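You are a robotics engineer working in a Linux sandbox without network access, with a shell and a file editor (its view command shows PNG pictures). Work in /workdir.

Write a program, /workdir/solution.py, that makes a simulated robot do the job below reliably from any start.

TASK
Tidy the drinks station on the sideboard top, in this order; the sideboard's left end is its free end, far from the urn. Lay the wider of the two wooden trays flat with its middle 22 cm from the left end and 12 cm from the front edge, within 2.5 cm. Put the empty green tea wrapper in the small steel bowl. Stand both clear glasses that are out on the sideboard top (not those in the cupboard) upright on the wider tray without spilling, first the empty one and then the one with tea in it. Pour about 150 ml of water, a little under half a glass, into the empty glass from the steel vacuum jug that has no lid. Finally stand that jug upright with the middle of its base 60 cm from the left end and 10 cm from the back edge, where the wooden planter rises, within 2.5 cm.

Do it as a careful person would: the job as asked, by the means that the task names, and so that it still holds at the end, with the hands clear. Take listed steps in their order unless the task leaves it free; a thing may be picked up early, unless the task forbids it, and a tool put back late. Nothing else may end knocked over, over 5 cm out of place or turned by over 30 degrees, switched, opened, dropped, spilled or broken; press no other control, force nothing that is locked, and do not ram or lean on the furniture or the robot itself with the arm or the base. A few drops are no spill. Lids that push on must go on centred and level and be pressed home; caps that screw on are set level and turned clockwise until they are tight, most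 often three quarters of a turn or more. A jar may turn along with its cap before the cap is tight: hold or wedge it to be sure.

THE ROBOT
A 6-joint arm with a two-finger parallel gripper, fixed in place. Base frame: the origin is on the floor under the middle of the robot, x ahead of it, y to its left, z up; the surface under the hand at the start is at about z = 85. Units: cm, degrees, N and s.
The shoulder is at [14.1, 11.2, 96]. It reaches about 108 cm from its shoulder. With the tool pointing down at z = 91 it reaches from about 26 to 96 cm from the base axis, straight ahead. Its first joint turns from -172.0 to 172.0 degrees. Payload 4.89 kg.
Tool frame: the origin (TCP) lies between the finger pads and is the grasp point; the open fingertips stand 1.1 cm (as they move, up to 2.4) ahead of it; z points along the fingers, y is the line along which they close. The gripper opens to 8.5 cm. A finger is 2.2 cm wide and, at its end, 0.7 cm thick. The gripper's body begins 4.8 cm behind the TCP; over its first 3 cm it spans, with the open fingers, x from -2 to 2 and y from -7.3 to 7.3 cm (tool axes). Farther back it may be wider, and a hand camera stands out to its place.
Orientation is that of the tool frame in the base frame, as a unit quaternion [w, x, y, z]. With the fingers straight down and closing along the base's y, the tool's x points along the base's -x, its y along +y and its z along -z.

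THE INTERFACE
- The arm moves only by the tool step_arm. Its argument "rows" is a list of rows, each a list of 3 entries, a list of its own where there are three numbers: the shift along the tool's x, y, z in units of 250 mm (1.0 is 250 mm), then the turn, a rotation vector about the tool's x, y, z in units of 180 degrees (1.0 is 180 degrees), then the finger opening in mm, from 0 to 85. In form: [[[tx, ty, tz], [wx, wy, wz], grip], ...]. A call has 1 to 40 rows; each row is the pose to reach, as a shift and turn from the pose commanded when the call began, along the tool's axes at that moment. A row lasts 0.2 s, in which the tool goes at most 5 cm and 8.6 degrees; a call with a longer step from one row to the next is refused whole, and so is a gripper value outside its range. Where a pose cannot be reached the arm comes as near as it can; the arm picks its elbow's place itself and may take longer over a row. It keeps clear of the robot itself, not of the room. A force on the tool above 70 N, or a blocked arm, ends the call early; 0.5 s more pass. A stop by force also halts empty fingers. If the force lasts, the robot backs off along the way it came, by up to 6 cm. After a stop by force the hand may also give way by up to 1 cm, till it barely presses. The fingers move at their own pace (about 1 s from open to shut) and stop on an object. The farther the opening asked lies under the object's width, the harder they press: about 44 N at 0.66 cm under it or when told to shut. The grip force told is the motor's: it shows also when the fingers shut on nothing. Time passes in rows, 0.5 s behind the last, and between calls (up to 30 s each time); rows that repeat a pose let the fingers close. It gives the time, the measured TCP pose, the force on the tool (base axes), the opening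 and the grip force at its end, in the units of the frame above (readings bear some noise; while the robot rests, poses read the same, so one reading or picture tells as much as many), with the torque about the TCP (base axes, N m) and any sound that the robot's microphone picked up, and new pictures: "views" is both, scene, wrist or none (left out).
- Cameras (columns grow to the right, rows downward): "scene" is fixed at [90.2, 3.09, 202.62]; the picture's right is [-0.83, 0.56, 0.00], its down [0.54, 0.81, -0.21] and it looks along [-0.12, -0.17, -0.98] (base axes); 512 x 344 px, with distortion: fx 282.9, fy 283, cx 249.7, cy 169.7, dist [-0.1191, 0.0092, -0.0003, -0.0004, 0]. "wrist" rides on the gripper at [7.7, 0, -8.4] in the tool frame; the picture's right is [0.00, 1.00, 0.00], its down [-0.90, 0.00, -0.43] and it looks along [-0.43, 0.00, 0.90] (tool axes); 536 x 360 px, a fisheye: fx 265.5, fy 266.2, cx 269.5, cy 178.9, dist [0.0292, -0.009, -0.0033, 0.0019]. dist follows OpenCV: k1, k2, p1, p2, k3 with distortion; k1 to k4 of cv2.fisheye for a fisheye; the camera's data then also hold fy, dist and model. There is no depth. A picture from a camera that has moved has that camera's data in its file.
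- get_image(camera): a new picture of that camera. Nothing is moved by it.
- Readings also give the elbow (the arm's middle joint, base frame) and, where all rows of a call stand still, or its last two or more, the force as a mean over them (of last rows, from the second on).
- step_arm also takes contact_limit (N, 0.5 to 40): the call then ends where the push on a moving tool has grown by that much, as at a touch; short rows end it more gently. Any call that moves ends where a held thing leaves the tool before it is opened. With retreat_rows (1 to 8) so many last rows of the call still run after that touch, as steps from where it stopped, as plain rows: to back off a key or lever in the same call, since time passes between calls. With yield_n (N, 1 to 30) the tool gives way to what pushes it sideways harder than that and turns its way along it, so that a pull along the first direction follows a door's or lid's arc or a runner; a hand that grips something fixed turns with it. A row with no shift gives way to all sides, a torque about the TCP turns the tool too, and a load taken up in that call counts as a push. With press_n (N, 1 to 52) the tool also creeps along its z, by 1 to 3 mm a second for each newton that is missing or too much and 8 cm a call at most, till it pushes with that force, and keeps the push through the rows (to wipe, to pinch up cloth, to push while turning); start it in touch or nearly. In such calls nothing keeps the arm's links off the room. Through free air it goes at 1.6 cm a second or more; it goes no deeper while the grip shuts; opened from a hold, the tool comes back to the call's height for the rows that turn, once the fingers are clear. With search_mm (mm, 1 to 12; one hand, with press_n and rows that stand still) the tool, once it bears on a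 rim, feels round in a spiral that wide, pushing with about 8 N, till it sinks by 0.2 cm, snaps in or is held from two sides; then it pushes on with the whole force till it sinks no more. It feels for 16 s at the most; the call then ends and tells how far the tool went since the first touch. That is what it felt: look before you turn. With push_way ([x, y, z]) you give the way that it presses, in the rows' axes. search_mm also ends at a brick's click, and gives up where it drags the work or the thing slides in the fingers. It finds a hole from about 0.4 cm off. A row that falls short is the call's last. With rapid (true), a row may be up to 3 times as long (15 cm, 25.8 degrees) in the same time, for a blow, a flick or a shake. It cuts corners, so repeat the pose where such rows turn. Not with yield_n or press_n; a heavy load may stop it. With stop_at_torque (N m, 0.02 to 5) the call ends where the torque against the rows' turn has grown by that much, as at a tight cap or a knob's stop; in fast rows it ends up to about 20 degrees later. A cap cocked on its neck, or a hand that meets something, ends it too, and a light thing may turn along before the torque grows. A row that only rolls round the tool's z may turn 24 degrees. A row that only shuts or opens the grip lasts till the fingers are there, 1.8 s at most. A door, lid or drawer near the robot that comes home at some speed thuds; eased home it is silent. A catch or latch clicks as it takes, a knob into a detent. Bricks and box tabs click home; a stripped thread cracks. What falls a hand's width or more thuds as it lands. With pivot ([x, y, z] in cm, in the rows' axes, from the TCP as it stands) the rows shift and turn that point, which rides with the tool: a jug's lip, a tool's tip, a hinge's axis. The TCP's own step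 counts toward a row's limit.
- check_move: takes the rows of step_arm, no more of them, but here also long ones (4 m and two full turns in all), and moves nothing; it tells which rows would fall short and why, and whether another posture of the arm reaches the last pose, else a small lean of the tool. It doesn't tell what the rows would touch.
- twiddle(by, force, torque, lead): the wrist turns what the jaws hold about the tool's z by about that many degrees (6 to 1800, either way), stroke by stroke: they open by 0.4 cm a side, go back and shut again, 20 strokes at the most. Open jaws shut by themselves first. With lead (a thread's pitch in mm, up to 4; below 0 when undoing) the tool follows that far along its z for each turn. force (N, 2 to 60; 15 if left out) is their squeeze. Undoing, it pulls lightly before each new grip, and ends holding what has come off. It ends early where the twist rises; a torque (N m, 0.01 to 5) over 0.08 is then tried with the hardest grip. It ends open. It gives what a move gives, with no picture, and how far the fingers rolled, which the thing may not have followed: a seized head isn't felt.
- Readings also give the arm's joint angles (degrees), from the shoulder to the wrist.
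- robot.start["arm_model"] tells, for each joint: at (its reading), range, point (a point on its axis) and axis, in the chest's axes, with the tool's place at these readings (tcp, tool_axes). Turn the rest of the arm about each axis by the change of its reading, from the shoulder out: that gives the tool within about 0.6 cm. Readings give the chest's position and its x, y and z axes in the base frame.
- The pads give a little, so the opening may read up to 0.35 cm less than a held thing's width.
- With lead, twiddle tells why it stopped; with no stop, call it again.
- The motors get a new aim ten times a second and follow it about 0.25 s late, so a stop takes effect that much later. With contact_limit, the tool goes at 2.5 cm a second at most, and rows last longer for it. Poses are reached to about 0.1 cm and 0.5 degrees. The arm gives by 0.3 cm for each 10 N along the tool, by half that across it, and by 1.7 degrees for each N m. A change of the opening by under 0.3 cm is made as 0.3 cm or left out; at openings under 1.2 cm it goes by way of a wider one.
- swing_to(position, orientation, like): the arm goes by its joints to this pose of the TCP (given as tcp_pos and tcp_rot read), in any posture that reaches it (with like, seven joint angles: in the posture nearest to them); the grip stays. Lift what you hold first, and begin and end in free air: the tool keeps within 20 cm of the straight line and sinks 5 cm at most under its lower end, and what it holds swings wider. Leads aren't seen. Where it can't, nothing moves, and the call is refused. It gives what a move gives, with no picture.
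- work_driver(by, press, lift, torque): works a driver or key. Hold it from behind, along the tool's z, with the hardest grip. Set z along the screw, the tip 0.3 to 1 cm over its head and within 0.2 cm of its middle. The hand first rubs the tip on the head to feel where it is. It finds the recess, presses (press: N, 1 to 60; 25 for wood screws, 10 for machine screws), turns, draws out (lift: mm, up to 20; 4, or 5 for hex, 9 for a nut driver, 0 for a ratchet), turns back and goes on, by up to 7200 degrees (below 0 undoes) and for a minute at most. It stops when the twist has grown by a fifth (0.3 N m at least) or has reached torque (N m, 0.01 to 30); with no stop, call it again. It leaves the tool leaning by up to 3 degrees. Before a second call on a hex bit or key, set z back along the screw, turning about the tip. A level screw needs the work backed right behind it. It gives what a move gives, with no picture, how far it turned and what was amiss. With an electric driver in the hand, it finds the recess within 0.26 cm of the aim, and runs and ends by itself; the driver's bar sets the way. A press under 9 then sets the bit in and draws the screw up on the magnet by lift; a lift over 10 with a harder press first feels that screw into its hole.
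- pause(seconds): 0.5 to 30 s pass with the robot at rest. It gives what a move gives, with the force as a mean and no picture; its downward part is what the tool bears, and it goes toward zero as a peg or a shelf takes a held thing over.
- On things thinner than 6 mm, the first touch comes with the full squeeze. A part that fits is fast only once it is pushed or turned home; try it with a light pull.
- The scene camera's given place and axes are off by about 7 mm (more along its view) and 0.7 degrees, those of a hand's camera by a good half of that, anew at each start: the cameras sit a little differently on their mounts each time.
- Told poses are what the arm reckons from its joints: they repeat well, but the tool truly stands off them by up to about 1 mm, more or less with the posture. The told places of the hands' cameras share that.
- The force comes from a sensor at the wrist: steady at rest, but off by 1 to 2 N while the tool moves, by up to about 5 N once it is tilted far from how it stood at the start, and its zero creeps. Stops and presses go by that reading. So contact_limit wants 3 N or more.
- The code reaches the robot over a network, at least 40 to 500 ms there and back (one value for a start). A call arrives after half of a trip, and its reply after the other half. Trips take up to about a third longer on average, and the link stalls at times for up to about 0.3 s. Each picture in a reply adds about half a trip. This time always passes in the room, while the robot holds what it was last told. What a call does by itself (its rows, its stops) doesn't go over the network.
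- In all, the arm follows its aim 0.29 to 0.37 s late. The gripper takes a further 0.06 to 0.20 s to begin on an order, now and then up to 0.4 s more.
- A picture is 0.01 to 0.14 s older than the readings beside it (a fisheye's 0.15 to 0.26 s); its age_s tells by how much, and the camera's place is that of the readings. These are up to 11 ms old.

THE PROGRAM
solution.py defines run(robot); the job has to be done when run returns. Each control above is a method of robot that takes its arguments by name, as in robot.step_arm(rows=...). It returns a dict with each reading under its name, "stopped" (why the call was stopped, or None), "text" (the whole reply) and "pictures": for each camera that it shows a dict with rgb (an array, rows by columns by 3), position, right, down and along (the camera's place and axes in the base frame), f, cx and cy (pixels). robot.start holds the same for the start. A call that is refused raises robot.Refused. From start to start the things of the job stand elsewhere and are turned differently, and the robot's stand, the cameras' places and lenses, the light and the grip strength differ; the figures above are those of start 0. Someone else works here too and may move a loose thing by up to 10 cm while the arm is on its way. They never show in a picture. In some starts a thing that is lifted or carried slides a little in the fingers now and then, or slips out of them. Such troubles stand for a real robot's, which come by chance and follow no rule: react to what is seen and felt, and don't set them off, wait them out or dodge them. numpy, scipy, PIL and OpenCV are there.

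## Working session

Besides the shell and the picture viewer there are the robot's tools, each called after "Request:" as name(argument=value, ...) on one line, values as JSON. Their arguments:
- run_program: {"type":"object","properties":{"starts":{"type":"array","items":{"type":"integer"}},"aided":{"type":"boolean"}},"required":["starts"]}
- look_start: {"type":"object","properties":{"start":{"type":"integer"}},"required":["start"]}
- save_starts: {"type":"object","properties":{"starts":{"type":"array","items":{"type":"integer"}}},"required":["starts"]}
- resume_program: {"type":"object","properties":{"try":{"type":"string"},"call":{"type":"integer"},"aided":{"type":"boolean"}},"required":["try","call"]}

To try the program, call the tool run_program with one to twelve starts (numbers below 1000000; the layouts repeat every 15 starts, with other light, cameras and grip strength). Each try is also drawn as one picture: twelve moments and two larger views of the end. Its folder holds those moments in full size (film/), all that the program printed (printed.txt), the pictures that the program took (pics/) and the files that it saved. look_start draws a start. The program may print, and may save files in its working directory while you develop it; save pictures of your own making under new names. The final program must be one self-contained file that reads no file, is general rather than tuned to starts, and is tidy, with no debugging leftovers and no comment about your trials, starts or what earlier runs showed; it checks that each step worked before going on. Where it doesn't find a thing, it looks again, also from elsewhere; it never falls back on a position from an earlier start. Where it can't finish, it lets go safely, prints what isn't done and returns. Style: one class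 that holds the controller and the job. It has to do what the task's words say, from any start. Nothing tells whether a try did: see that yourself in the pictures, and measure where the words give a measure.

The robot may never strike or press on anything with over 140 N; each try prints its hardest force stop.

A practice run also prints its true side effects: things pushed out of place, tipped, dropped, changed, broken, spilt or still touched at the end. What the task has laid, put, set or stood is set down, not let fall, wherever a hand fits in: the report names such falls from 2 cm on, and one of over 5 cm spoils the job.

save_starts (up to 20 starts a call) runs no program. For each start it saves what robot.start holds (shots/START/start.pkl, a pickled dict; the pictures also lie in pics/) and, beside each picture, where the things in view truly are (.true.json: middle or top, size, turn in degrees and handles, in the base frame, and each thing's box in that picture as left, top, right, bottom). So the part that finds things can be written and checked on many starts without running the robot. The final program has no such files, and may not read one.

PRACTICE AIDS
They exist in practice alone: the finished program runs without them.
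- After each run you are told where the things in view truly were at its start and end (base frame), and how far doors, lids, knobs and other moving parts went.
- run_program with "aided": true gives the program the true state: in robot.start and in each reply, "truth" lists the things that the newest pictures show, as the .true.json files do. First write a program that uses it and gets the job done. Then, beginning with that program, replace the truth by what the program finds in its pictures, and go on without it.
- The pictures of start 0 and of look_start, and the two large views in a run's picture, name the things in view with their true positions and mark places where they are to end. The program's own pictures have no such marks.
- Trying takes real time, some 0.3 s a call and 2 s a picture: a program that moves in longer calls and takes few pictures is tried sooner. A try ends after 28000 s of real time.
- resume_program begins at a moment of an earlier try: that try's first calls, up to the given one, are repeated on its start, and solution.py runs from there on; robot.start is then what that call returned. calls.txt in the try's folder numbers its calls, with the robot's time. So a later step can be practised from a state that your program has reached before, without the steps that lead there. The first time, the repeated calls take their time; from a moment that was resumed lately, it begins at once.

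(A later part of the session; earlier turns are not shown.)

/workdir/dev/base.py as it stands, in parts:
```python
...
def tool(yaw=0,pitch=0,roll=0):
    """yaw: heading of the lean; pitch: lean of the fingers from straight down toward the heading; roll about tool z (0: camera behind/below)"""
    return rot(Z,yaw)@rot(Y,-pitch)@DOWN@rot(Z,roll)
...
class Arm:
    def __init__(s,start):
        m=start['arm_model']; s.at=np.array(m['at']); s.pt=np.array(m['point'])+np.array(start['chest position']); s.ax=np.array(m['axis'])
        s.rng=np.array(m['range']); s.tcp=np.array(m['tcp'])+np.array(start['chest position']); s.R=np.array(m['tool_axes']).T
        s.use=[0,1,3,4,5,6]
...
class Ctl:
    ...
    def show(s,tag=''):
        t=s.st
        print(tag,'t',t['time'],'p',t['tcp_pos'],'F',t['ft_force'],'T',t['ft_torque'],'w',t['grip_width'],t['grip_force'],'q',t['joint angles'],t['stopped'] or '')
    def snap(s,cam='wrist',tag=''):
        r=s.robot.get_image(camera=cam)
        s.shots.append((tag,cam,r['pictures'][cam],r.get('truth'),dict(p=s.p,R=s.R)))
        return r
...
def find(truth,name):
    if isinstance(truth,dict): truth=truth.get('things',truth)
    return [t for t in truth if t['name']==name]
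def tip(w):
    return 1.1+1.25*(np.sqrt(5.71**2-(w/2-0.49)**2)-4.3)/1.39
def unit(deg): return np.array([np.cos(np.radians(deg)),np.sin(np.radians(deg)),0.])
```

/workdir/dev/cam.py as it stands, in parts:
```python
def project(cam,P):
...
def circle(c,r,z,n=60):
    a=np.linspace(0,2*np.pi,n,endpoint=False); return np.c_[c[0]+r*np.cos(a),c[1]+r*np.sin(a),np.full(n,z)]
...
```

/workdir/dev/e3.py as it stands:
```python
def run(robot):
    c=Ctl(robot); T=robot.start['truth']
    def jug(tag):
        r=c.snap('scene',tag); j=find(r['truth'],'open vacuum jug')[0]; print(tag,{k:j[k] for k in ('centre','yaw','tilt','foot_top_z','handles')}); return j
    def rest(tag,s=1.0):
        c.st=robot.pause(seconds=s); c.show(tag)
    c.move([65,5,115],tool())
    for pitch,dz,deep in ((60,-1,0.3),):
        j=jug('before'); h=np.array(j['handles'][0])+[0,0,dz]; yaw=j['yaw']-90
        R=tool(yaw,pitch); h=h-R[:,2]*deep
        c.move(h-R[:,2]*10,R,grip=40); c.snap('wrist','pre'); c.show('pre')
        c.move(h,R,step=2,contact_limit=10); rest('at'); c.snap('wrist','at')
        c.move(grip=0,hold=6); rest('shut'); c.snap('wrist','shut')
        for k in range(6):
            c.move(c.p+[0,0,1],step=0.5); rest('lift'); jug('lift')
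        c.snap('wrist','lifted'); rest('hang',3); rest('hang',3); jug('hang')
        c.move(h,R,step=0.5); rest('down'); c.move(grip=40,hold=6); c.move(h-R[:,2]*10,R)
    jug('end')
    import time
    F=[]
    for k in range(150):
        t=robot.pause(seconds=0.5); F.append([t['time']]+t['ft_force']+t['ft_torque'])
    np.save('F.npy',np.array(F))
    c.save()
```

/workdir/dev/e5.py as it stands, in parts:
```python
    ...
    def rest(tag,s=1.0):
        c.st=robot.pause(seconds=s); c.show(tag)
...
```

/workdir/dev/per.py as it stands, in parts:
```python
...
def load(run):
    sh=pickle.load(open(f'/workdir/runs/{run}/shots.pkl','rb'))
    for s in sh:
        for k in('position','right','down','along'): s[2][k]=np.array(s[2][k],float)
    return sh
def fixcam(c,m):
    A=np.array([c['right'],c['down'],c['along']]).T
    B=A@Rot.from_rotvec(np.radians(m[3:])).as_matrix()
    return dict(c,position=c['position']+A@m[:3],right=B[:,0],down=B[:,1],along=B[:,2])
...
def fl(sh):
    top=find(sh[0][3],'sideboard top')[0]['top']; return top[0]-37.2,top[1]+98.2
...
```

View /workdir/tmp/m.png

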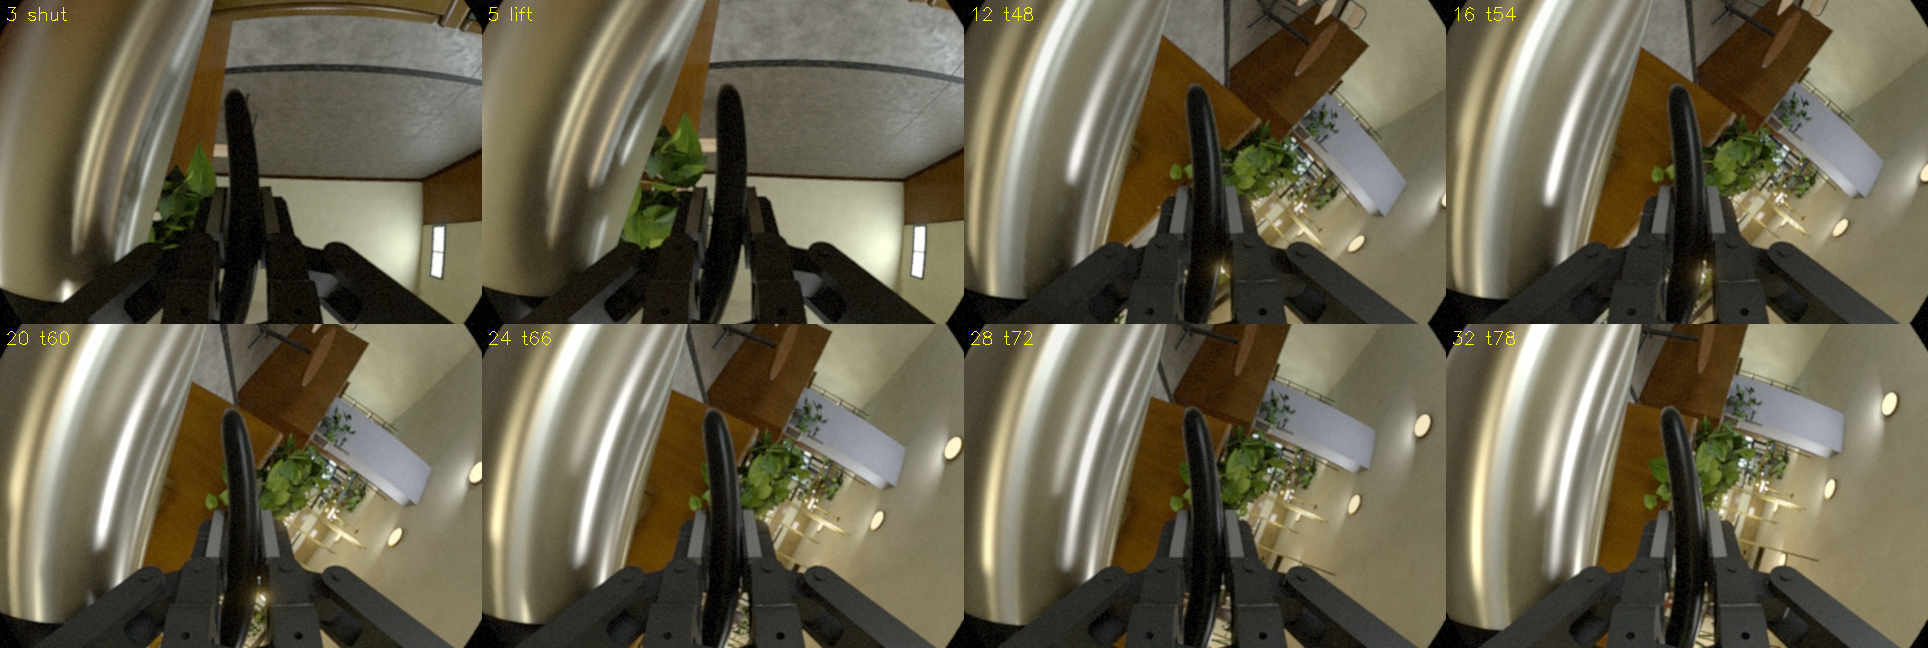

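```bash
cd /workdir; grep -h -o "stopped:.*" runs/*/printed.txt | sort | uniq -c; ls runs/010_start1; grep -n -i "wrap" -A12 dev/e3.py | head -40; tail -3 runs/010_start1/printed.txt; cat > tmp/t1.py <<'E'
exec(open('dev/per.py').read().split("if __name__")[0])
M=pickle.load(open('tmp/M.pkl','rb'))
for s in M:
    sh=load(f'011_start{s}'); f,l=fl(sh); d={t[0]:fixcam(t[2],M[s]) for t in sh}
    t=np.array(find(sh[0][3],'wide wooden tray')[0]['centre']); o=[]
    for a in (0,15,30,45,60,90):
        v=[]
        for b in (a,-a,180+a,180-a):
            r=np.arange(7,18,0.05); P=t*[1,1,0]+[0,0,86.7]+r[:,None]*unit(17+b); uv=project(d['back'],P).astype(np.float32)
            g=np.log(cv2.remap(d['back']['rgb'].astype(np.float32),uv[None,:,0],uv[None,:,1],1)[0,:,0]+10); v.append(r[ndimage.gaussian_filter1d(g,3,order=1).argmin()])
        o.append(round(float(np.median(v)),2))
    def col(c,P):
        uv=project(d[c],P).astype(np.float32); g=np.log(cv2.remap(d[c]['rgb'].astype(np.float32),uv[None,:,0],uv[None,:,1],1)[0]+10); m=np.median(g,0); return 'R-G %.2f G-B %.2f G %.2f'%(m[0]-m[1],m[1]-m[2],m[1])
    G=sorted(find(sh[0][3],'glass'),key=lambda g:g['centre'][1]); w=find(sh[0][3],'empty tea wrapper')[0]['centre']
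    print(s,o,'| wrap',col('front',circle(w,1.7,86.3)),'| run',col('front',circle([f+18,l-30],9,85)),'| olive',col('gl1',circle([f+48,l-68],4,85)),'| tray',col('back',circle(t,5,86)),'| tea',col('gl1',circle(G[1]['centre'],2,88)),'|',col('gl2',circle(G[1]['centre'],2,88)))
a=np.radians([0,15,30,45,60,90])
for n in(2.8,3,3.2,3.5): print(n,((np.cos(a)/15)**n+(np.sin(a)/9.4)**n)**(-1/n))
E
python tmp/t1.py
```

```text
      1 stopped: stopped in row 10: the force on the tool changed by as much as was asked; the commanded pose now lies on the row's line, as far along as the tool got
      2 stopped: stopped in row 11: the force on the tool changed by as much as was asked; the commanded pose now lies on the row's line, as far along as the tool got
     11 stopped: stopped in row 12: the force on the tool changed by as much as was asked; the commanded pose now lies on the row's line, as far along as the tool got
      3 stopped: stopped in row 13: the force on the tool changed by as much as was asked; the commanded pose now lies on the row's line, as far along as the tool got
      3 stopped: stopped in row 15: the force on the tool changed by as much as was asked; the commanded pose now lies on the row's line, as far along as the tool got
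      1 stopped: stopped in row 3: the held thing left the tool; the commanded pose is now the measured one
      1 stopped: stopped in row 4: the held thing left the tool; the commanded pose is now the measured one
      2 stopped: stopped in row 9: the force on the tool changed by as much as was asked; the commanded pose now lies on the row's line, as far along as the tool got
calls.txt
film
film.png
log.pkl
pics
printed.txt
shots.pkl
solution.py
10 90
12 91
15 95
0 [15.02, 15.07, 14.1, 12.37, 10.6, 9.37] | wrap R-G -0.14 G-B 1.50 G 4.86 | run R-G -0.23 G-B 0.02 G 4.06 | olive R-G 0.21 G-B 0.63 G 3.55 | tray R-G 0.44 G-B 0.91 G 4.05 | tea R-G 0.66 G-B 0.34 G 2.84 | R-G 0.54 G-B 0.28 G 2.94
2 [15.05, 15.17, 14.17, 12.35, 10.62, 9.42] | wrap R-G -0.05 G-B 1.60 G 5.06 | run R-G -0.11 G-B 0.13 G 4.28 | olive R-G 0.27 G-B 0.67 G 3.73 | tray R-G 0.50 G-B 1.05 G 4.16 | tea R-G 0.59 G-B 0.65 G 3.19 | R-G 0.61 G-B 0.51 G 3.14
3 [15.02, 15.22, 14.25, 12.42, 10.65, 9.47] | wrap R-G -0.05 G-B 1.61 G 5.15 | run R-G -0.11 G-B 0.14 G 4.38 | olive R-G 0.28 G-B 0.81 G 3.76 | tray R-G 0.49 G-B 1.04 G 4.29 | tea R-G 0.75 G-B 0.49 G 3.09 | R-G 0.64 G-B 0.53 G 3.27
4 [15.05, 15.15, 14.12, 12.42, 10.95, 9.4] | wrap R-G -0.03 G-B 1.65 G 5.00 | run R-G -0.09 G-B 0.12 G 4.21 | olive R-G 0.31 G-B 0.80 G 3.74 | tray R-G 0.52 G-B 1.04 G 4.21 | tea R-G 0.77 G-B 0.44 G 3.03 | R-G 0.67 G-B 0.53 G 3.26
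5 [15.07, 15.15, 14.27, 12.42, 10.62, 9.4] | wrap R-G -0.06 G-B 1.67 G 5.14 | run R-G -0.13 G-B 0.17 G 4.38 | olive R-G 0.25 G-B 0.72 G 3.92 | tray R-G 0.49 G-B 1.07 G 4.34 | tea R-G 0.73 G-B 0.53 G 3.12 | R-G 0.63 G-B 0.63 G 3.27
6 [15.02, 15.12, 14.2, 12.7, 11.15, 9.4] | wrap R-G -0.17 G-B 1.46 G 5.08 | run R-G -0.25 G-B -0.00 G 4.27 | olive R-G 0.15 G-B 0.65 G 3.84 | tray R-G 0.37 G-B 0.85 G 4.18 | tea R-G 0.63 G-B 0.39 G 3.09 | R-G 0.54 G-B 0.30 G 2.96
2.8 [15.   15.05 14.05 12.21 10.64  9.4 ]
3 [15.   15.14 14.29 12.35 10.69  9.4 ]
3.2 [15.   15.22 14.49 12.48 10.73  9.4 ]
3.5 [15.   15.31 14.76 12.63 10.77  9.4 ]
```

```bash
cd /workdir; grep -n -i "tip(" dev/e*.py | head -5; cat > dev/main.py <<'E'
"""Tidies the drinks station: tray, tea wrapper, two glasses, a pour and the jug.

Lengths are in cm, angles in degrees, forces in N. Everything is planned in the sideboard's frame:
its origin is the front left corner of the top, x runs to the back, y to the left, z up.
"""
import cv2
import numpy as np
from scipy import ndimage, optimize, sparse
from scipy.sparse import csgraph
from scipy.spatial.transform import Rotation, Slerp

X, Y, Z = np.eye(3)
TOP_HEIGHT = 85.0
WHOLE_TOP = (3, 68, -112, -2)  # the part of the top that is searched: x from, to, y from, to

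TRAY_GOAL = np.array([12.0, -22.0, 0.0])
JUG_FROM_LEFT, JUG_FROM_BACK = 60.0, 10.0
POUR_ML = 150.0

# The shapes of the things.
TRAY_LENGTH, WIDE_TRAY, NARROW_TRAY, TRAY_HEIGHT, TRAY_FLOOR = 30.0, 18.8, 14.0, 1.75, 0.75
BOWL_RIM, BOWL_HEIGHT = 4.9, 5.2
GLASS_RIM, GLASS_HEIGHT, GLASS_WALL_LEAN = 4.53, 8.6, 7.0

# Rounds of places (x, y, z, heading, lean) from which the hand camera covers the top.
LOOKOUTS = (
    ((14, -30, 30, 0, 0), (14, -72, 30, 0, 0), (39, -35, 28, 0, 8), (37, -60, 25, 0, 10), (37, -82, 25, -20, 10)),
    ((10, -50, 26, 15, 0), (22, -88, 26, -20, 5), (26, -20, 28, 25, 5), (30, -72, 22, -10, 15),
     (44, -50, 24, -20, 15), (40, -92, 24, -30, 20)),
    ((20, -40, 36, -25, -5), (20, -65, 22, 10, 0), (30, -95, 22, -35, 20), (44, -72, 22, 5, 20),
     (44, -25, 24, 20, 10)),
)


def turn(axis, degrees):
    return Rotation.from_rotvec(np.asarray(axis) * degrees, degrees=True).as_matrix()


def toward(heading):
    return turn(Z, heading) @ X


def hand(heading=0.0, lean=0.0):
    """The tool's axes with the fingers leaning from straight down toward a heading."""
    return turn(Z, heading) @ turn(Y, 180 - lean)


def fingertip(opening):
    """How far the fingertips stand ahead of the TCP at an opening in mm."""
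    return 0.9 * np.sqrt(32.6 - (opening / 20 - 0.49) ** 2) - 2.77


def around(point, reach):
    return point[0] - reach, point[0] + reach, point[1] - reach, point[1] + reach


def apart(a, b):
    return np.linalg.norm((np.asarray(a) - b)[..., :2], axis=-1)


def circle(count):
    angles = np.linspace(0, 2 * np.pi, count, endpoint=False)
    return np.column_stack([np.cos(angles), np.sin(angles), np.zeros(count)])


def tray_outline(width, heading):
    """Points on a tray's rim, from its middle, and the outward directions there."""
    half = np.array([TRAY_LENGTH / 2, width / 2, 1.0])
    points = circle(120) / np.cbrt((np.abs(circle(120) / half) ** 3).sum(1))[:, None]
    outward = points * np.abs(points) / half ** 3
    outward /= np.linalg.norm(outward, axis=1, keepdims=True)
    return points @ turn(Z, heading).T, outward @ turn(Z, heading).T


class DrinksStation:
    def __init__(self, robot):
        self.robot = robot
        self.state = robot.start
        self.grip = 85.0
        self.origin, self.axes = TOP_HEIGHT * Z, np.eye(3)  # the sideboard's frame in the base frame
        self.mounts = {'wrist': np.zeros(6), 'scene': np.zeros(6)}  # corrections of the cameras' poses
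        self.places = {}  # where each thing was last seen
        self.headings = {}
        self.holding = None

    def run(self):
        steps = [
            ('finding the sideboard', self.find_sideboard),
            ('laying the wide tray', self.lay_tray),
            ('putting the wrapper in the bowl', self.put_wrapper_away),
            ('standing the empty glass on the tray', lambda: self.stand_glass('empty glass', 1)),
            ('standing the tea glass on the tray', lambda: self.stand_glass('tea glass', -1)),
#JUGSTEPS
        ]
        for done, (_, step) in enumerate(steps):
            try:
                step()
            except (RuntimeError, self.robot.Refused) as trouble:
                print(f'Stopped: {trouble}. Not done:', '; '.join(name for name, _ in steps[done:]))
                break
        else:
            print('The drinks station is tidy.')
        try:
            self.let_go()
        except (RuntimeError, self.robot.Refused) as trouble:
            print(f'The hand may not be clear: {trouble}.')

    # ---------------------------------------------------------------- moving

    @property
    def pos(self):
        return self.axes.T @ (np.array(self.state['tcp_pos']) - self.origin)

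    @property
    def ori(self):
        return self.axes.T @ Rotation.from_quat(np.roll(self.state['tcp_rot'], -1)).as_matrix()

    def send(self, poses, grips=None, **options):
        """Runs one row for each pose and tells why the call was stopped, if it was."""
        pos, ori = self.pos, self.ori
        grips = [self.grip] * len(poses) if grips is None else grips
        rows = [[(ori.T @ (p - pos) / 25).tolist(),
                 (Rotation.from_matrix(ori.T @ r).as_rotvec() / np.pi).tolist(), float(grip)]
                for (p, r), grip in zip(poses, grips)]
        self.state = self.robot.step_arm(rows=rows, views='none', **options)
        self.grip = grips[-1]
        return self.state['stopped']

    def follow(self, poses, step=4.5, spin=8.0, **options):
        """Goes through the poses with soft starts and stops; tells why it ended early, if it did."""
        poses = [(self.pos, self.ori)] + list(poses)
        points = np.array([p for p, _ in poses])
        turns = Rotation.from_matrix(np.array([r for _, r in poses]))
        rows = np.maximum(np.linalg.norm(np.diff(points, axis=0), axis=1) / step,
                          np.degrees((turns[:-1].inv() * turns[1:]).magnitude()) / spin)
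        knots = np.r_[0, np.cumsum(rows + 1e-6)]
        ends = np.linspace(0, knots[-1], int(knots[-1] // 25) + 2)
        for begin, end in zip(ends, ends[1:]):
            share = np.linspace(0, 1, int(1.5 * (end - begin)) + 2)[1:]
            at = np.minimum(begin + (end - begin) * share ** 2 * (3 - 2 * share), knots[-1])
            path = np.column_stack([np.interp(at, knots, column) for column in points.T])
            stopped = self.send(list(zip(path, Slerp(knots, turns)(at).as_matrix())), **options)
            if stopped:
                return stopped
            if 'press_n' not in options and np.linalg.norm(self.pos - path[-1]) > 2:
                return 'the pose is out of reach'
        return None

    def move(self, pos, ori=None, **options):
        """A move with nothing in the hand that has to arrive."""
        pose = np.array(pos, float), self.ori if ori is None else ori
        for _ in range(3):
            stopped = self.follow([pose], **options)
            if not stopped:
                return
            if 'left the tool' not in stopped:
                break
        raise RuntimeError(f'the hand did not get through ({stopped})')

    def feel(self, pos, limit=4.0, step=0.4):
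        """Goes slowly toward a point and tells whether the hand met something on the way."""
        count = min(40, int(np.linalg.norm(pos - self.pos) / step) + 1)
        poses = [(p, self.ori) for p in np.linspace(self.pos, pos, count + 1)[1:]]
        return bool(self.send(poses, contact_limit=limit))

    def fingers(self, opening):
        """Opens or shuts the fingers and gives the width at which they came to rest."""
        for _ in range(2):
            if not self.send([(self.pos, self.ori)] * 3, [opening] * 3):
                break
        return self.state['grip_width']

    def rise(self, height):
        if self.pos[2] < height:
            self.move([*self.pos[:2], height])

    def lean_to(self, point):
        """A heading and a lean of the fingers with which the arm reaches a point on the top well."""
        way = point + self.axes.T @ self.origin
        heading = np.degrees(np.arctan2(way[1], way[0]))
        return np.clip(heading, -30, 10), np.clip(1.3 * (np.hypot(*way[:2]) - 82), 0, 30)

    def route(self, start, goal, radius, ignore=()):
        """A low way across the top for a round thing: round the others if it can, else over them."""
        cells = np.stack(np.meshgrid(np.arange(0.0, 72), np.arange(-115.0, 1), [0.0], indexing='ij'), -1)[:, :, 0]
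        depth, along = cells[..., 0], cells[..., 1]
        # Tall things stand along the back on the right, and the top has edges to fall from.
        cost = 1 + sum(np.maximum(0, over) ** 2 for over in (9 - depth, along + 9, np.minimum(depth - 51, -50 - along)))
        height = np.full(depth.shape, 1.3)
        for name, place in self.places.items():
            if name in ignore or name == 'wrapper':
                continue
            if name in self.headings and 'tray' in name:
                outline = place + tray_outline(WIDE_TRAY if name == 'wide tray' else NARROW_TRAY, self.headings[name])[0]
                free = np.ones(depth.shape, np.uint8)
                cv2.fillPoly(free, [np.rint(outline[:, 1::-1] - cells[0, 0, 1::-1]).astype(np.int32)], 0)
                gap, top = ndimage.distance_transform_edt(free) - radius, TRAY_HEIGHT
            else:
                size, top = {'bowl': (5.0, BOWL_HEIGHT), 'jug': (12.0, 30.0)}.get(name, (4.7, GLASS_HEIGHT))
                gap = apart(cells, place) - size - radius
            cost = cost + 0.05 * top ** 2 * np.clip(4 - gap, 0, 4) ** 2
            height = np.where(gap < 0.8, np.maximum(height, min(top, GLASS_HEIGHT) + 1.3), height)

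        index = np.arange(depth.size).reshape(depth.shape)
        links = [(index[:-1], index[1:], 1.0), (index[:, :-1], index[:, 1:], 1.0),
                 (index[:-1, :-1], index[1:, 1:], 1.41), (index[:-1, 1:], index[1:, :-1], 1.41)]
        graph = sum(sparse.coo_matrix((length * (cost.flat[a] + cost.flat[b]).ravel(), (a.ravel(), b.ravel())),
                                      shape=(depth.size,) * 2) for a, b, length in links)
        first, last = (apart(cells, point).argmin() for point in (start, goal))
        onward = csgraph.dijkstra(graph, directed=False, indices=last, return_predecessors=True)[1]
        way = [first]
        while way[-1] != last:
            way.append(onward[way[-1]])
        path = np.vstack([[start] * 6, cells.reshape(-1, 3)[way], [goal] * 6])
        path = ndimage.uniform_filter1d(path, 7, axis=0, mode='nearest')
        lifts = ndimage.maximum_filter1d(np.pad(height.flat[way], 6, mode='edge'), 9)
        path[:, 2] = ndimage.uniform_filter1d(lifts, 7, mode='nearest')
        return path

    # ---------------------------------------------------------------- seeing

    def picture(self, camera='wrist'):
        picture = dict(self.robot.get_image(camera=camera)['pictures'][camera], camera=camera, grip=self.grip)
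        picture['log'] = np.log(np.asarray(picture['rgb'], np.float32) + 10)
        return picture

    def look(self, x, y, z, heading, lean):
        self.move([x, y, z], hand(heading, lean))
        return self.picture()

    def eye(self, picture, mount=None):
        """The place and the axes (right, down, along) of the camera that took a picture."""
        mount = self.mounts[picture['camera']] if mount is None else mount
        axes = self.axes.T @ np.column_stack([picture['right'], picture['down'], picture['along']])
        place = self.axes.T @ (np.array(picture['position']) - self.origin)
        return place + axes @ mount[:3], axes @ turn(mount[3:], 1)

    def pixels(self, picture, points):
        """Where points appear in a picture, and whether they are in view and clear of the fingers."""
        place, axes = self.eye(picture)
        x, y, z = np.moveaxis((points - place) @ axes, -1, 0)
        k = picture['dist']
        if picture['model'] == 'fisheye':
            off = np.hypot(x, y) + 1e-9
            angle = np.arctan2(off, z)
            scale = angle * np.polyval([k[3], k[2], k[1], k[0], 1], angle ** 2) / off
            x, y, seen = x * scale, y * scale, angle < 1.06
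        else:
            x, y = x / z, y / z
            r2 = x * x + y * y
            scale, seen = np.polyval([k[4], k[1], k[0], 1], r2), (z > 0) & (r2 < 2)
            x, y = (x * scale + 2 * k[2] * x * y + k[3] * (r2 + 2 * x * x),
                    y * scale + 2 * k[3] * x * y + k[2] * (r2 + 2 * y * y))
        u, v = picture['f'] * x + picture['cx'], picture['fy'] * y + picture['cy']
        rows, columns = picture['log'].shape[:2]
        seen &= (u > 2) & (u < columns - 3) & (v > 2) & (v < rows - 3)
        if picture['camera'] == 'wrist':
            seen &= (y < 0.1) | ((y < 0.48) & (np.abs(x) < (picture['grip'] - 20) / 270))
        return np.stack([u, v], -1).astype(np.float32), seen

    def from_above(self, picture, box, height, scale):
        """A picture's log colours on a level plane, with `scale` cells per cm; also what is seen, and the cells."""
        x, y = np.meshgrid(np.arange(box[0], box[1], 1 / scale), np.arange(box[2], box[3], 1 / scale), indexing='ij')
        cells = np.stack([x, y, np.full(x.shape, height)], -1)
        uv, seen = self.pixels(picture, cells)
        return cv2.remap(picture['log'], uv, None, cv2.INTER_LINEAR, borderMode=cv2.BORDER_REPLICATE), seen, cells

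    def colours(self, pictures, points):
        """The log colours of the points that the pictures show."""
        found = []
        for picture in pictures:
            uv, seen = self.pixels(picture, points)
            found.append(cv2.remap(picture['log'], uv[None], None, cv2.INTER_LINEAR)[0][seen])
        return np.vstack(found)

    def calibrate(self, pictures, box):
        """Corrects both cameras' poses so that the pattern on the top coincides in all pictures."""
        scale, half = 4, 13
        views = []
        for picture in pictures:
            image, seen, cells = self.from_above(picture, box, 0.0, scale)
            pattern = image @ np.float32([1.3, 0.2, -1])
            views.append((ndimage.gaussian_filter(pattern, 1.2) - ndimage.gaussian_filter(pattern, 6), seen))
        matches = []
        for i, j in zip(*np.triu_indices(len(pictures), 1)):
            slack = 20 if pictures[j]['camera'] == 'scene' else 10
            wide = half + slack
            mask = ndimage.minimum_filter(views[i][1] & views[j][1], 2 * half + 9).astype(np.uint8)
            mask[:wide] = mask[-wide:] = mask[:, :wide] = mask[:, -wide:] = 0
            corners = cv2.goodFeaturesToTrack(views[i][0], 40, 0.04, 9, mask=mask, blockSize=9)
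            here, there = [], []
            for c, r in [] if corners is None else corners[:, 0].astype(int):
                fit = cv2.matchTemplate(views[j][0][r - wide:r + wide + 1, c - wide:c + wide + 1],
                                        views[i][0][r - half:r + half + 1, c - half:c + half + 1], cv2.TM_CCOEFF_NORMED)
                if fit.max() > 0.75:
                    here.append(cells[r, c])
                    there.append(cells[r, c] + np.r_[self.summit(fit) - slack, 0] / scale)
            if here:
                matches.append([(pictures[n], (np.array(points) - self.eye(pictures[n])[0]) @ self.eye(pictures[n])[1])
                                for n, points in ((i, here), (j, there))])
        if sum(len(pair[0][1]) for pair in matches) < 30:
            return False

        def on_top(picture, rays, mounts):
            place, axes = self.eye(picture, mounts[:6] if picture['camera'] == 'wrist' else mounts[6:])
            rays = rays @ axes.T
            return place[:2] - rays[:, :2] * place[2] / rays[:, 2:]

        def misfit(mounts):
            gaps = [(on_top(*a, mounts) - on_top(*b, mounts)).ravel() / 0.08 for a, b in matches]
            return np.concatenate(gaps + [mounts / np.repeat([0.5, 1.0], 6)])

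        mounts = np.zeros(12)
        for loss in ('soft_l1', 'cauchy'):
            mounts = optimize.least_squares(misfit, mounts, loss=loss).x
        self.mounts = {'wrist': mounts[:6], 'scene': mounts[6:]}
        return np.median(np.abs(misfit(mounts))) < 1.5

    @staticmethod
    def summit(values):
        """The row and column of a map's highest point, to a fraction of a cell."""
        r, c = np.unravel_index(values.argmax(), values.shape)
        padded = np.pad(values, 1, mode='reflect')
        lines = padded[r:r + 3, c + 1], padded[r + 1, c:c + 3]
        return np.array([r, c]) + [0.5 * (a - b) / (a + b - 2 * top - 1e-9) for a, top, b in lines]

    @staticmethod
    def along_outline(fields, offsets, weights):
        """For every cell, the mean of the weighted fields on an outline (in cells) laid around it."""
        size = int(np.abs(offsets).max()) + 2
        r, c = (np.rint(offsets[:, :2]).astype(int) + size).T
        total = 0
        for field, weight in zip(fields, weights):
            kernel = np.zeros((2 * size + 1,) * 2, np.float32)
            np.add.at(kernel, (r, c), weight / len(offsets))
            total = total + cv2.filter2D(np.float32(field), -1, kernel, borderType=cv2.BORDER_CONSTANT)
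        return total

    def profile(self, pictures, box, axis, blend):
        """A blend of the colours across a box on the top, as the median along the other axis."""
        views = [self.from_above(picture, box, 0.0, 4) for picture in pictures]
        values = np.ma.concatenate([np.ma.array(image @ blend, mask=~seen) for image, seen, _ in views], 1 - axis)
        return views[0][2][..., axis].mean(1 - axis), np.ma.median(values, 1 - axis).filled(np.nan)

    def see_edge(self, pictures, box, axis):
        """The outer side of the wooden frame round the runner: the front edge (axis 0) or the left end (1)."""
        places, wood = self.profile(pictures, box, axis, np.array([1, 0, -1]))
        if axis == 0:
            places, wood = places[::-1], wood[::-1]
        strips = np.lib.stride_tricks.sliding_window_view(wood, 30)
        contrast = strips[:, 12:21].mean(1) - np.maximum(strips[:, :8].mean(1), strips[:, 21:].mean(1))
        contrast = np.nan_to_num(contrast)
        return places[contrast.argmax() + 20:][:2].mean() if contrast.max() > 0.25 else None

    def see_tray(self, pictures, box, width):
        """The middle and the heading of the tray of this width, or None."""
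        scale, fields = 3, 0
        for picture in pictures:
            image, seen, cells = self.from_above(picture, np.add(box, [-16, 16, -16, 16]), TRAY_HEIGHT, scale)
            slope = np.array([ndimage.gaussian_filter(image[..., 0], 1.2, order) for order in ((1, 0), (0, 1))])
            fields = fields + np.array([*slope / np.sqrt((slope ** 2).sum(0) + 0.05 ** 2), np.ones(seen.shape)]) * seen
        inside = np.s_[16 * scale:-16 * scale, 16 * scale:-16 * scale]
        fields = fields[:2] / (fields[2] + 0.1)

        def fit(heading):
            points, outward = tray_outline(width, heading)
            return self.along_outline(fields, points * scale, -outward.T[:2])[inside]

        heading = max(range(-90, 90, 5), key=lambda h: fit(h).max())
        heading = max(range(heading - 3, heading + 4), key=lambda h: fit(h).max())
        score = fit(heading)
        if score.max() < 0.4:
            return None
        return np.r_[cells[inside][0, 0, :2] + self.summit(score) / scale, 0], heading

    def see_rims(self, pictures, box, radius, height, faintest):
        """The middles of thin bright rings at a height, with their clearness, the clearest first."""
        scale, fields = 6, 0
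        for picture in pictures:
            image, seen, cells = self.from_above(picture, np.add(box, [-6, 6, -6, 6]), height, scale)
            grey = image.mean(2)
            bend = np.array([ndimage.gaussian_filter(grey, 1.0, order) for order in ((2, 0), (1, 1), (0, 2))])
            power = (bend ** 2).sum(0)
            clutter = cv2.GaussianBlur(power, (0, 0), scale)
            bend /= np.sqrt(power + 0.5 * clutter + faintest ** 2)
            fields = fields + np.array([*bend, np.ones(seen.shape)]) * seen
        u, v, _ = circle(180).T
        offsets = circle(180) * radius * scale
        score = self.along_outline(fields[:3], offsets, [-u * u, -2 * u * v, -v * v])
        score /= np.maximum(self.along_outline(fields[3:], offsets, [1.0]), 0.7) + 0.2
        score, cells = (whole[6 * scale:-6 * scale, 6 * scale:-6 * scale] for whole in (score, cells))
        rims = []
        for _ in range(6):
            place = np.r_[cells[0, 0, :2] + self.summit(score) / scale, 0]
            rims.append((place, score.max()))
            score[apart(cells, place) < 3] = 0
        return rims

    def see_bowl(self, pictures, box):
        for place, clearness in self.see_rims(pictures, box, BOWL_RIM, BOWL_HEIGHT, 0.05):
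            wall = self.colours(pictures, place + circle(40) * (BOWL_RIM - 0.3) + BOWL_HEIGHT * Z)
            if clearness > 0.15 and len(wall) and abs(np.median(wall[:, 0] - wall[:, 2])) < 0.55:
                return place
        return None

    def see_glass(self, pictures, box, name):
        others = [self.places[other] for other in ('bowl', 'jug') if other in self.places]
        for place, clearness in self.see_rims(pictures, box, GLASS_RIM, GLASS_HEIGHT, 0.008):
            drink = self.colours(pictures, place + circle(30) * 2 + 3 * Z)
            if clearness < 0.22 or not len(drink) or any(apart(place, other) < 9 for other in others):
                continue
            if (np.median(drink @ [1, -1.5, 0.5]) > 0.15) == (name == 'tea glass'):
                return place
        return None

    def see_wrapper(self, pictures, box, least=8.0):
        """The middle and the heading of the largest lime green patch, if it has at least that area."""
        views = [self.from_above(picture, box, 1.2, 4) for picture in pictures]
        votes = sum(seen * ((image @ [-1, 1.5, -0.5] > 0.58) & (image @ [0, 1, -1] > 0.9)) for image, seen, _ in views)
        lime = ndimage.binary_fill_holes(ndimage.binary_closing(votes > 0.5 * sum(view[1] for view in views), iterations=2))
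        labels, count = ndimage.label(ndimage.binary_opening(lime))
        areas = np.bincount(labels.ravel())[1:] / 16
        if not count or areas.max() < least:
            return None
        patch = views[0][2][labels == areas.argmax() + 1]
        heading = cv2.minAreaRect(np.float32(patch[:, :2]))[2]
        return patch.mean(0) * [1, 1, 0], (heading + 45) % 90 - 45

    def see(self, name, pictures, box):
        """Notes where the pictures show a thing within a box, and tells whether they do."""
        if name == 'bowl':
            found = self.see_bowl(pictures, box)
        elif name == 'wrapper':
            found = self.see_wrapper(pictures, box)
        elif 'tray' in name:
            found = self.see_tray(pictures, box, WIDE_TRAY if name == 'wide tray' else NARROW_TRAY)
        else:
            found = self.see_glass(pictures, box, name)
        if isinstance(found, tuple):
            self.places[name], self.headings[name] = found
        elif found is not None:
            self.places[name] = found
        return found is not None

    def search(self, *names):
        """Looks over the whole top for these things, and again from elsewhere for those that it misses."""
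        self.rise(22)
        for name in names:
            self.places.pop(name, None)
        for lookouts in LOOKOUTS:
            pictures = [self.look(*lookout) for lookout in lookouts]
            names = [name for name in names if not self.see(name, pictures, WHOLE_TOP)]
            if not names:
                return
        raise RuntimeError('not found: ' + ', '.join(names))

    def hover(self, name, pose_over):
        """Takes the hand to its pose over a thing, following the thing until a look confirms its place."""
        for _ in range(5):
            expected = self.places[name]
            self.move(*pose_over())
            if not self.see(name, [self.picture()], around(expected, 12)):
                self.search(name)
            elif apart(self.places[name], expected) < 1.2:
                return self.places[name]
        raise RuntimeError(f'no clear view of the {name}')

    def find_sideboard(self):
        """Finds the front left corner roughly, calibrates the cameras there, then measures the edges."""
        self.rise(30)
        self.fingers(85)
        pictures = [self.picture('scene')]
        for x, y in ((42, -15), (36, 15), (52, 25), (50, -30)):
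            front = self.see_edge(pictures, (10, 65, -50, 15), 0)
            left = None if front is None else self.see_edge(pictures, (front + 4, front + 28, -5, 75), 1)
            if left is not None:
                break
            pictures = [self.look(x, y, 36, 0, -8), self.picture('scene')]
        else:
            raise RuntimeError('the front left corner is not in view')
        self.origin = np.array([front, left, TOP_HEIGHT])

        pictures = []
        for height in (27, 33, 23):
            pictures += [self.look(x, y, height + up, heading, lean) for x, y, up, heading, lean in (
                (10, -13, 0, 0, -5), (18, -14, -3, 70, 0), (20, -28, -6, -60, 5), (11, -45, 3, 0, -5))]
            self.move([12, -75, 30], hand())
            self.mounts = {camera: np.zeros(6) for camera in self.mounts}
            if self.calibrate(pictures + [self.picture('scene')], (-3, 40, -70, 3)):
                near, far = (self.see_edge(pictures, (-7, 10, y - 13, y + 13), 0) for y in (-18, -58))
                left = self.see_edge(pictures, (4, 22, -10, 7), 1)
                if None not in (near, far, left):
                    slant = (near - far) / 40
                    self.origin = self.origin + [near + slant * (18 + left), left + slant * 13, 0]
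                    self.axes = turn(Z, -np.degrees(np.arctan(slant)))
                    return
        raise RuntimeError('the edges cannot be measured')

    # ---------------------------------------------------------------- tray

    def lay_tray(self):
        """Slides the wide tray to its place under the open fingers, its length along the front edge."""
        self.search('wide tray', 'narrow tray', 'bowl', 'tea glass', 'empty glass', 'wrapper')

        def over_tray():
            heading = self.tray_heading()
            return self.places['wide tray'] - 6 * toward(heading) + 25 * Z, hand(heading)

        for _ in range(6):
            place = self.hover('wide tray', over_tray)
            heading = self.tray_heading()
            if apart(place, TRAY_GOAL) < 0.8 and abs(abs(heading) - 90) < 6:
                return
            self.move(place + 5 * Z, hand(heading))
            if self.feel(place + 0.6 * Z) and self.pos[2] > fingertip(85) + 0.35 * TRAY_FLOOR:
                self.send([(self.pos, self.ori)] * 4, press_n=20)
                way = self.tray_way(place, heading)
                self.follow([(point + self.pos[2] * Z, hand(h)) for point, h in way], step=1.8, spin=3.5, press_n=20)
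                self.places['wide tray'] = self.pos * [1, 1, 0]
                self.headings['wide tray'] = np.degrees(np.arctan2(-self.ori[1, 0], -self.ori[0, 0]))
            self.rise(12)
        raise RuntimeError('the tray does not come to its place')

    def tray_heading(self):
        """The wide tray's heading, of its two the one that suits the wrist."""
        return (self.headings['wide tray'] + 60) % 180 - 60

    def tray_way(self, start, heading):
        """Of several curved ways for the tray, the straightest that keeps clear of the other things."""
        share = np.linspace(0, 1, 16)[1:]
        others = [place for name, place in self.places.items() if name == 'bowl' or 'glass' in name]
        ways = []
        for bow in np.array([0, 4, -4, 8, 12]) * min(1, apart(start, TRAY_GOAL) / 30):
            for timing in (1, 0.5, 2, 4):
                way = [(start + s * (TRAY_GOAL - start) + bow * np.sin(np.pi * s) * Y, heading + (90 - heading) * s ** timing)
                       for s in share]
                rim = np.vstack([point + tray_outline(WIDE_TRAY, h)[0] for point, h in way])
                gap = min([4.0, -rim[:, 1].max()] + [apart(rim, other).min() - 5 for other in others])
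                ways.append((gap - 0.05 * abs(bow) - 0.1 * abs(np.log(timing)), way))
        return max(ways, key=lambda scored: scored[0])[1]

    # ---------------------------------------------------------------- wrapper

    def put_wrapper_away(self):
        """Pinches the wrapper up, lays it in the bowl and looks whether it lies there."""
        def over(name):
            return lambda: (self.places[name] - 2 * X + 15 * Z, hand(0, self.lean_to(self.places[name])[1]))

        for _ in range(6):
            self.fingers(85)
            self.hover('bowl', over('bowl'))
            place = self.hover('wrapper', over('wrapper'))
            self.move(place + 8 * Z, hand(self.headings['wrapper']))
            self.feel(place + 0.6 * Z, step=0.6)
            floor, ori = self.pos - (fingertip(85) - 0.05) * Z, self.ori
            openings = np.r_[np.linspace(78, 0, 14), 0, 0]
            self.send([(floor + fingertip(min(85, opening + 6)) * Z, ori) for opening in openings], openings)
            self.fingers(0)
            self.holding = 'wrapper'
            self.move(self.pos + 9 * Z, step=2)
            if self.drop_in_bowl():
                del self.places['wrapper']
                return
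            self.search('wrapper', 'bowl')
        raise RuntimeError('the wrapper does not stay in the bowl')

    def drop_in_bowl(self):
        """Lets the wrapper go low inside the bowl, and tells whether it is seen there afterwards."""
        bowl = self.hover('bowl', lambda: (self.places['bowl'] - 3 * X + 14 * Z, hand()))
        self.move(bowl + 10 * Z)
        self.feel(bowl + 4 * Z, limit=5, step=0.6)
        self.fingers(50)
        self.holding = None
        self.move(self.pos + 7 * Z, step=1.5)
        self.fingers(85)
        picture = self.look(*bowl[:2], 18, 0, -8)
        found = self.see_wrapper([picture], around(bowl, 9))
        return found is not None and apart(found[0], bowl) < 3

    # ---------------------------------------------------------------- glasses

    def glass_hold(self, base):
        """The hand's pose for a pinch on the right side of the rim of a glass standing there."""
        heading, lean = self.lean_to(base)
        ori = turn(Z, heading) @ turn(X, GLASS_WALL_LEAN) @ hand(0, max(lean, 10))
        return base + toward(heading - 90) * (GLASS_RIM - 0.15) + (GLASS_HEIGHT - 1) * Z, ori

    def stand_glass(self, name, side):
        """Carries a glass by its rim, low over the top, to one half of the tray."""
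        def over_glass():
            pos, ori = self.glass_hold(self.places[name])
            return pos - 13 * ori[:, 2], ori

        def spot():
            return self.places['wide tray'] + side * 6.8 * toward(self.tray_heading())

        for _ in range(6):
            self.rise(20)
            self.search('bowl', 'tea glass', 'empty glass')
            self.fingers(42)
            place = self.hover(name, over_glass)
            if apart(place, spot()) < 2:
                return
            pos, ori = self.glass_hold(place)
            self.move(pos - 5 * ori[:, 2], ori)
            if not self.feel(pos, step=0.6) and 0.25 < self.fingers(0) < 1.2:
                self.holding = name
                path = self.route(place, spot(), 4.3, ignore=[name])
                if not self.follow([self.glass_hold(point) for point in path], step=2.6, spin=4):
                    self.feel(self.pos - (path[-1, 2] + 0.5) * Z, limit=3.5, step=0.2)
                    self.places[name] = spot()
            self.release_glass()
            self.move(*over_glass())
            if self.see(name, [self.picture()], around(spot(), 4)) and apart(self.places[name], spot()) < 2:
                return
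        raise RuntimeError(f'the {name} does not come to stand on the tray')

    def release_glass(self):
        if self.holding and self.state['grip_width'] > 0.25 and self.pos[2] > GLASS_HEIGHT + 0.2:
            self.feel(self.pos * [1, 1, 0] + (GLASS_HEIGHT - 2) * Z, limit=3.5, step=0.2)
        self.fingers(30)
        self.holding = None
        self.move(self.pos - 8 * self.ori[:, 2], step=2)

#JUGCODE
    def let_go(self):
        """Sets down whatever is still held and takes the hand away."""
        if self.holding and 'glass' in self.holding:
            self.release_glass()
        self.rise(30)
        self.fingers(85)


def run(robot):
    DrinksStation(robot).run()
E
cat > dev/hook.py <<'E'


import pickle, traceback
np.set_printoptions(precision=2, suppress=True, linewidth=170)
class Dev(DrinksStation):
    shots=[]; step=''
    def tt(self): return '%6.1f'%self.state['time']
    def picture(self,camera='wrist'):
        r=self.robot.get_image(camera=camera); p=dict(r['pictures'][camera],camera=camera,grip=self.grip)
        self.truth=r.get('truth') or []
        self.shots.append(dict(pic=dict(p),truth=self.truth,origin=self.origin,axes=self.axes,mounts=self.mounts,pos=self.pos,ori=self.ori,t=self.state['time'],holding=self.holding,held=getattr(self,'held',None)))
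        p['log']=np.log(np.asarray(p['rgb'],np.float32)+10); p['n']=len(self.shots)-1
        return p
    def true(self,name):
        n={'wide tray':'wide wooden tray','bowl':'steel bowl','wrapper':'empty tea wrapper','jug':'open vacuum jug'}.get(name,'glass' if 'glass' in name else name)
        return [(self.axes.T@(np.array(t['centre'])-self.origin),t) for s in self.shots[-6:] for t in s['truth'] if t['name']==n]
    def see(self,name,pictures,box):
        ok=super().see(name,pictures,box); T=self.true(name); e=''
        if ok and T:
            c,t=min(T,key=lambda c:apart(c[0],self.places[name])); e='err %.2f'%apart(c,self.places[name])+(' TILT %s'%t['tilt'] if t.get('tilt') else '')
        print(self.tt(),'see',name,[p['n'] for p in pictures],self.places[name][:2] if ok else 'MISSED',round(self.headings.get(name,0)),e)
        return ok
    def send(self,poses,grips=None,**o):
        s=super().send(poses,grips,**o)
        if s: print(self.tt(),'   stop',self.pos,'w',self.state['grip_width'],'F',self.state['ft_force'],s[:55])
        return s
    def calibrate(self,*a):
        ok=super().calibrate(*a); print('calib',ok,self.mounts); return ok
    def find_sideboard(self):
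        super().find_sideboard(); T=[t for t in self.robot.start.get('truth',[]) if t['name']=='sideboard top']
        print('origin',self.origin,'slant %.2f'%np.degrees(self.axes[1,0]),self.origin[:2]-np.array(T[0]['top'][:2])-[-37.4,98.5] if T else '')
    def fingers(self,o):
        w=super().fingers(o)
        if o==0: print(self.tt(),'shut',w,self.state['grip_force'])
        return w
def run(robot):
    d=Dev(robot)
    try: d.run()
    except Exception: print(traceback.format_exc())
    print('end',d.tt())
    pickle.dump(d.shots,open('shots.pkl','wb'))
E
cat dev/main.py dev/hook.py > solution.py; python -c "
import solution as s
print([round(s.fingertip(w),2) for w in (0,40,85)], s.hand(10,20).round(3))
exec(open('dev/base.py').read()); print(tool(10,20).round(3),[round(tip(w),2) for w in (0,4,8.5)])"
```

```text
dev/e1.py:21:    z0=c.p[2]-tip(8.5)
dev/e1.py:23:        c.move([cen[0],cen[1],z0+tip(g/10)+0.03],grip=g,hold=3); c.show(f'g{g}'); r=c.snap('wrist',f'g{g}'); print(find(r['truth'],'empty tea wrapper'))
[np.float64(2.35), np.float64(2.19), np.float64(1.1)] [[-0.93 -0.17  0.34]
 [-0.16  0.98  0.06]
 [-0.34  0.   -0.94]]
[[-0.93 -0.17  0.34]
 [-0.16  0.98  0.06]
 [-0.34  0.   -0.94]] [np.float64(2.35), np.float64(2.19), np.float64(1.1)]
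```

Request:
run_program(starts=[2], aided=true)

```text
start 2: the program ran to its end; ended at 89 s after 51 calls; force stops 0; side effects: none; picture: runs/012_start2/film.png
truly, at the start (base frame, cm): wide wooden tray middle [83.6, 3.3, 85.9], turned -163.0 degrees; sideboard top top [68.9, -62.5, 85.0], turned -90.0 degrees; empty tea wrapper middle [43.7, -50.3, 86.1], its own corners [[40.6, -49.0, 86.1], [41.4, -54.1, 86.0], [48.3, -52.4, 86.0], [46.6, -45.9, 86.2]], 100% lying open; steel bowl middle [61.8, -26.9, 87.6], turned -31.0 degrees; glass middle [84.8, -42.4, 89.3], turned -90.0 degrees; glass middle [79.0, -23.9, 89.3], turned 165.0 degrees; open vacuum jug middle [97.0, 27.7, 99.9], turned 167.0 degrees; jug row's left end top [98.0, -24.5, 85.0], turned -90.0 degrees
truly, at the end (base frame, cm): wide wooden tray middle [44.1, 13.9, 85.9], turned -93.0 degrees; sideboard top top [68.9, -62.5, 85.0], turned -90.0 degrees; empty tea wrapper middle [43.7, -50.3, 86.1], its own corners [[40.6, -49.0, 86.1], [41.4, -54.1, 86.0], [48.3, -52.4, 86.0], [46.6, -45.9, 86.2]], 100% lying open; steel bowl middle [61.8, -26.9, 87.6], turned -31.0 degrees; glass middle [84.8, -42.4, 89.3], turned -90.0 degrees; glass middle [79.0, -23.9, 89.3], turned 165.0 degrees; open vacuum jug middle [97.0, 27.7, 99.9], turned 167.0 degrees; jug row's left end top [98.0, -24.5, 85.0], turned -90.0 degrees; torn wrapper scrap middle [61.8, -26.9, 85.5], its own corners [[61.1, -27.9, 85.6], [63.2, -27.8, 85.4], [62.3, -26.7, 85.5], [60.9, -25.2, 85.5]], 100% lying open; narrow wooden tray middle [44.0, -50.0, 85.9], turned -90.0 degrees; tea jug lid middle [99.2, -39.3, 115.0], turned to -0.0 degrees (shut 0.0, open 78.0)
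truly, parts that move: far left sideboard drawer slides from 0 (shut) to 320 (open) mm: 0 at the start, 0 to 0 on the way, 0 at the end; middle left sideboard drawer slides from 0 (shut) to 320 (open) mm: 0 at the start, 0 to 0 on the way, 0 at the end; tea jug lid turns from 0 (shut) to 78 (open) degrees: -0 at the start, -0 to -0 on the way, -0 at the end; water jug lid turns from 0 (shut) to 78 (open) degrees: -0 at the start, -0 to -0 on the way, -0 at the end
calib True {'wrist': array([ 0.06,  0.13, -0.2 , -0.09,  0.23,  0.47]), 'scene': array([-0.36,  0.1 , -0.33,  0.21,  0.89, -0.18])}
origin [31.87 36.08 85.  ] slant -0.36 [0.37 0.08]
  36.5 see wide tray [6, 7, 8, 9, 10] [ 52.1  -32.36] 18 err 0.20
  36.5 see narrow tray [6, 7, 8, 9, 10] [ 12.63 -85.87] -90 
  36.5 see bowl [6, 7, 8, 9, 10] [ 30.34 -62.71] 0 err 0.09
  36.5 see tea glass [6, 7, 8, 9, 10] [ 47.59 -59.64] 0 err 0.10
  36.5 see empty glass [6, 7, 8, 9, 10] [ 53.44 -78.13] 0 err 0.03
  36.5 see wrapper [6, 7, 8, 9, 10] [ 12.85 -86.13] 15 err 0.51
  43.1 see wide tray [11] [ 51.99 -32.28] 18 err 0.18
  48.4    stop [ 52.02 -32.27   1.86] w 8.53 F [-0.1, -0.3, 1.1] stopped in row 11: the force on the tool changed by as 
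  61.4 see wide tray [12] [ 12.86 -22.04] 87 err 0.21
  66.6    stop [ 12.97 -22.03   1.87] w 8.53 F [0.0, -0.4, 1.3] stopped in row 11: the force on the tool changed by as 
  72.7 see wide tray [13] [ 12.43 -22.12] -91 err 0.07
  78.6 see bowl [14] [ 24.66 -54.81] 0 err 9.79
  80.3 see bowl [15] [ 29.99 -62.45] 0 err 0.48
  82.0 see bowl [16] [ 24.62 -54.86] 0 err 9.77
  83.7 see bowl [17] [ 30.03 -62.5 ] 0 err 0.41
  85.4 see bowl [18] [ 24.68 -54.86] 0 err 9.74
Stopped: no clear view of the bowl. Not done: putting the wrapper in the bowl; standing the empty glass on the tray; standing the tea glass on the tray
end   88.9
```

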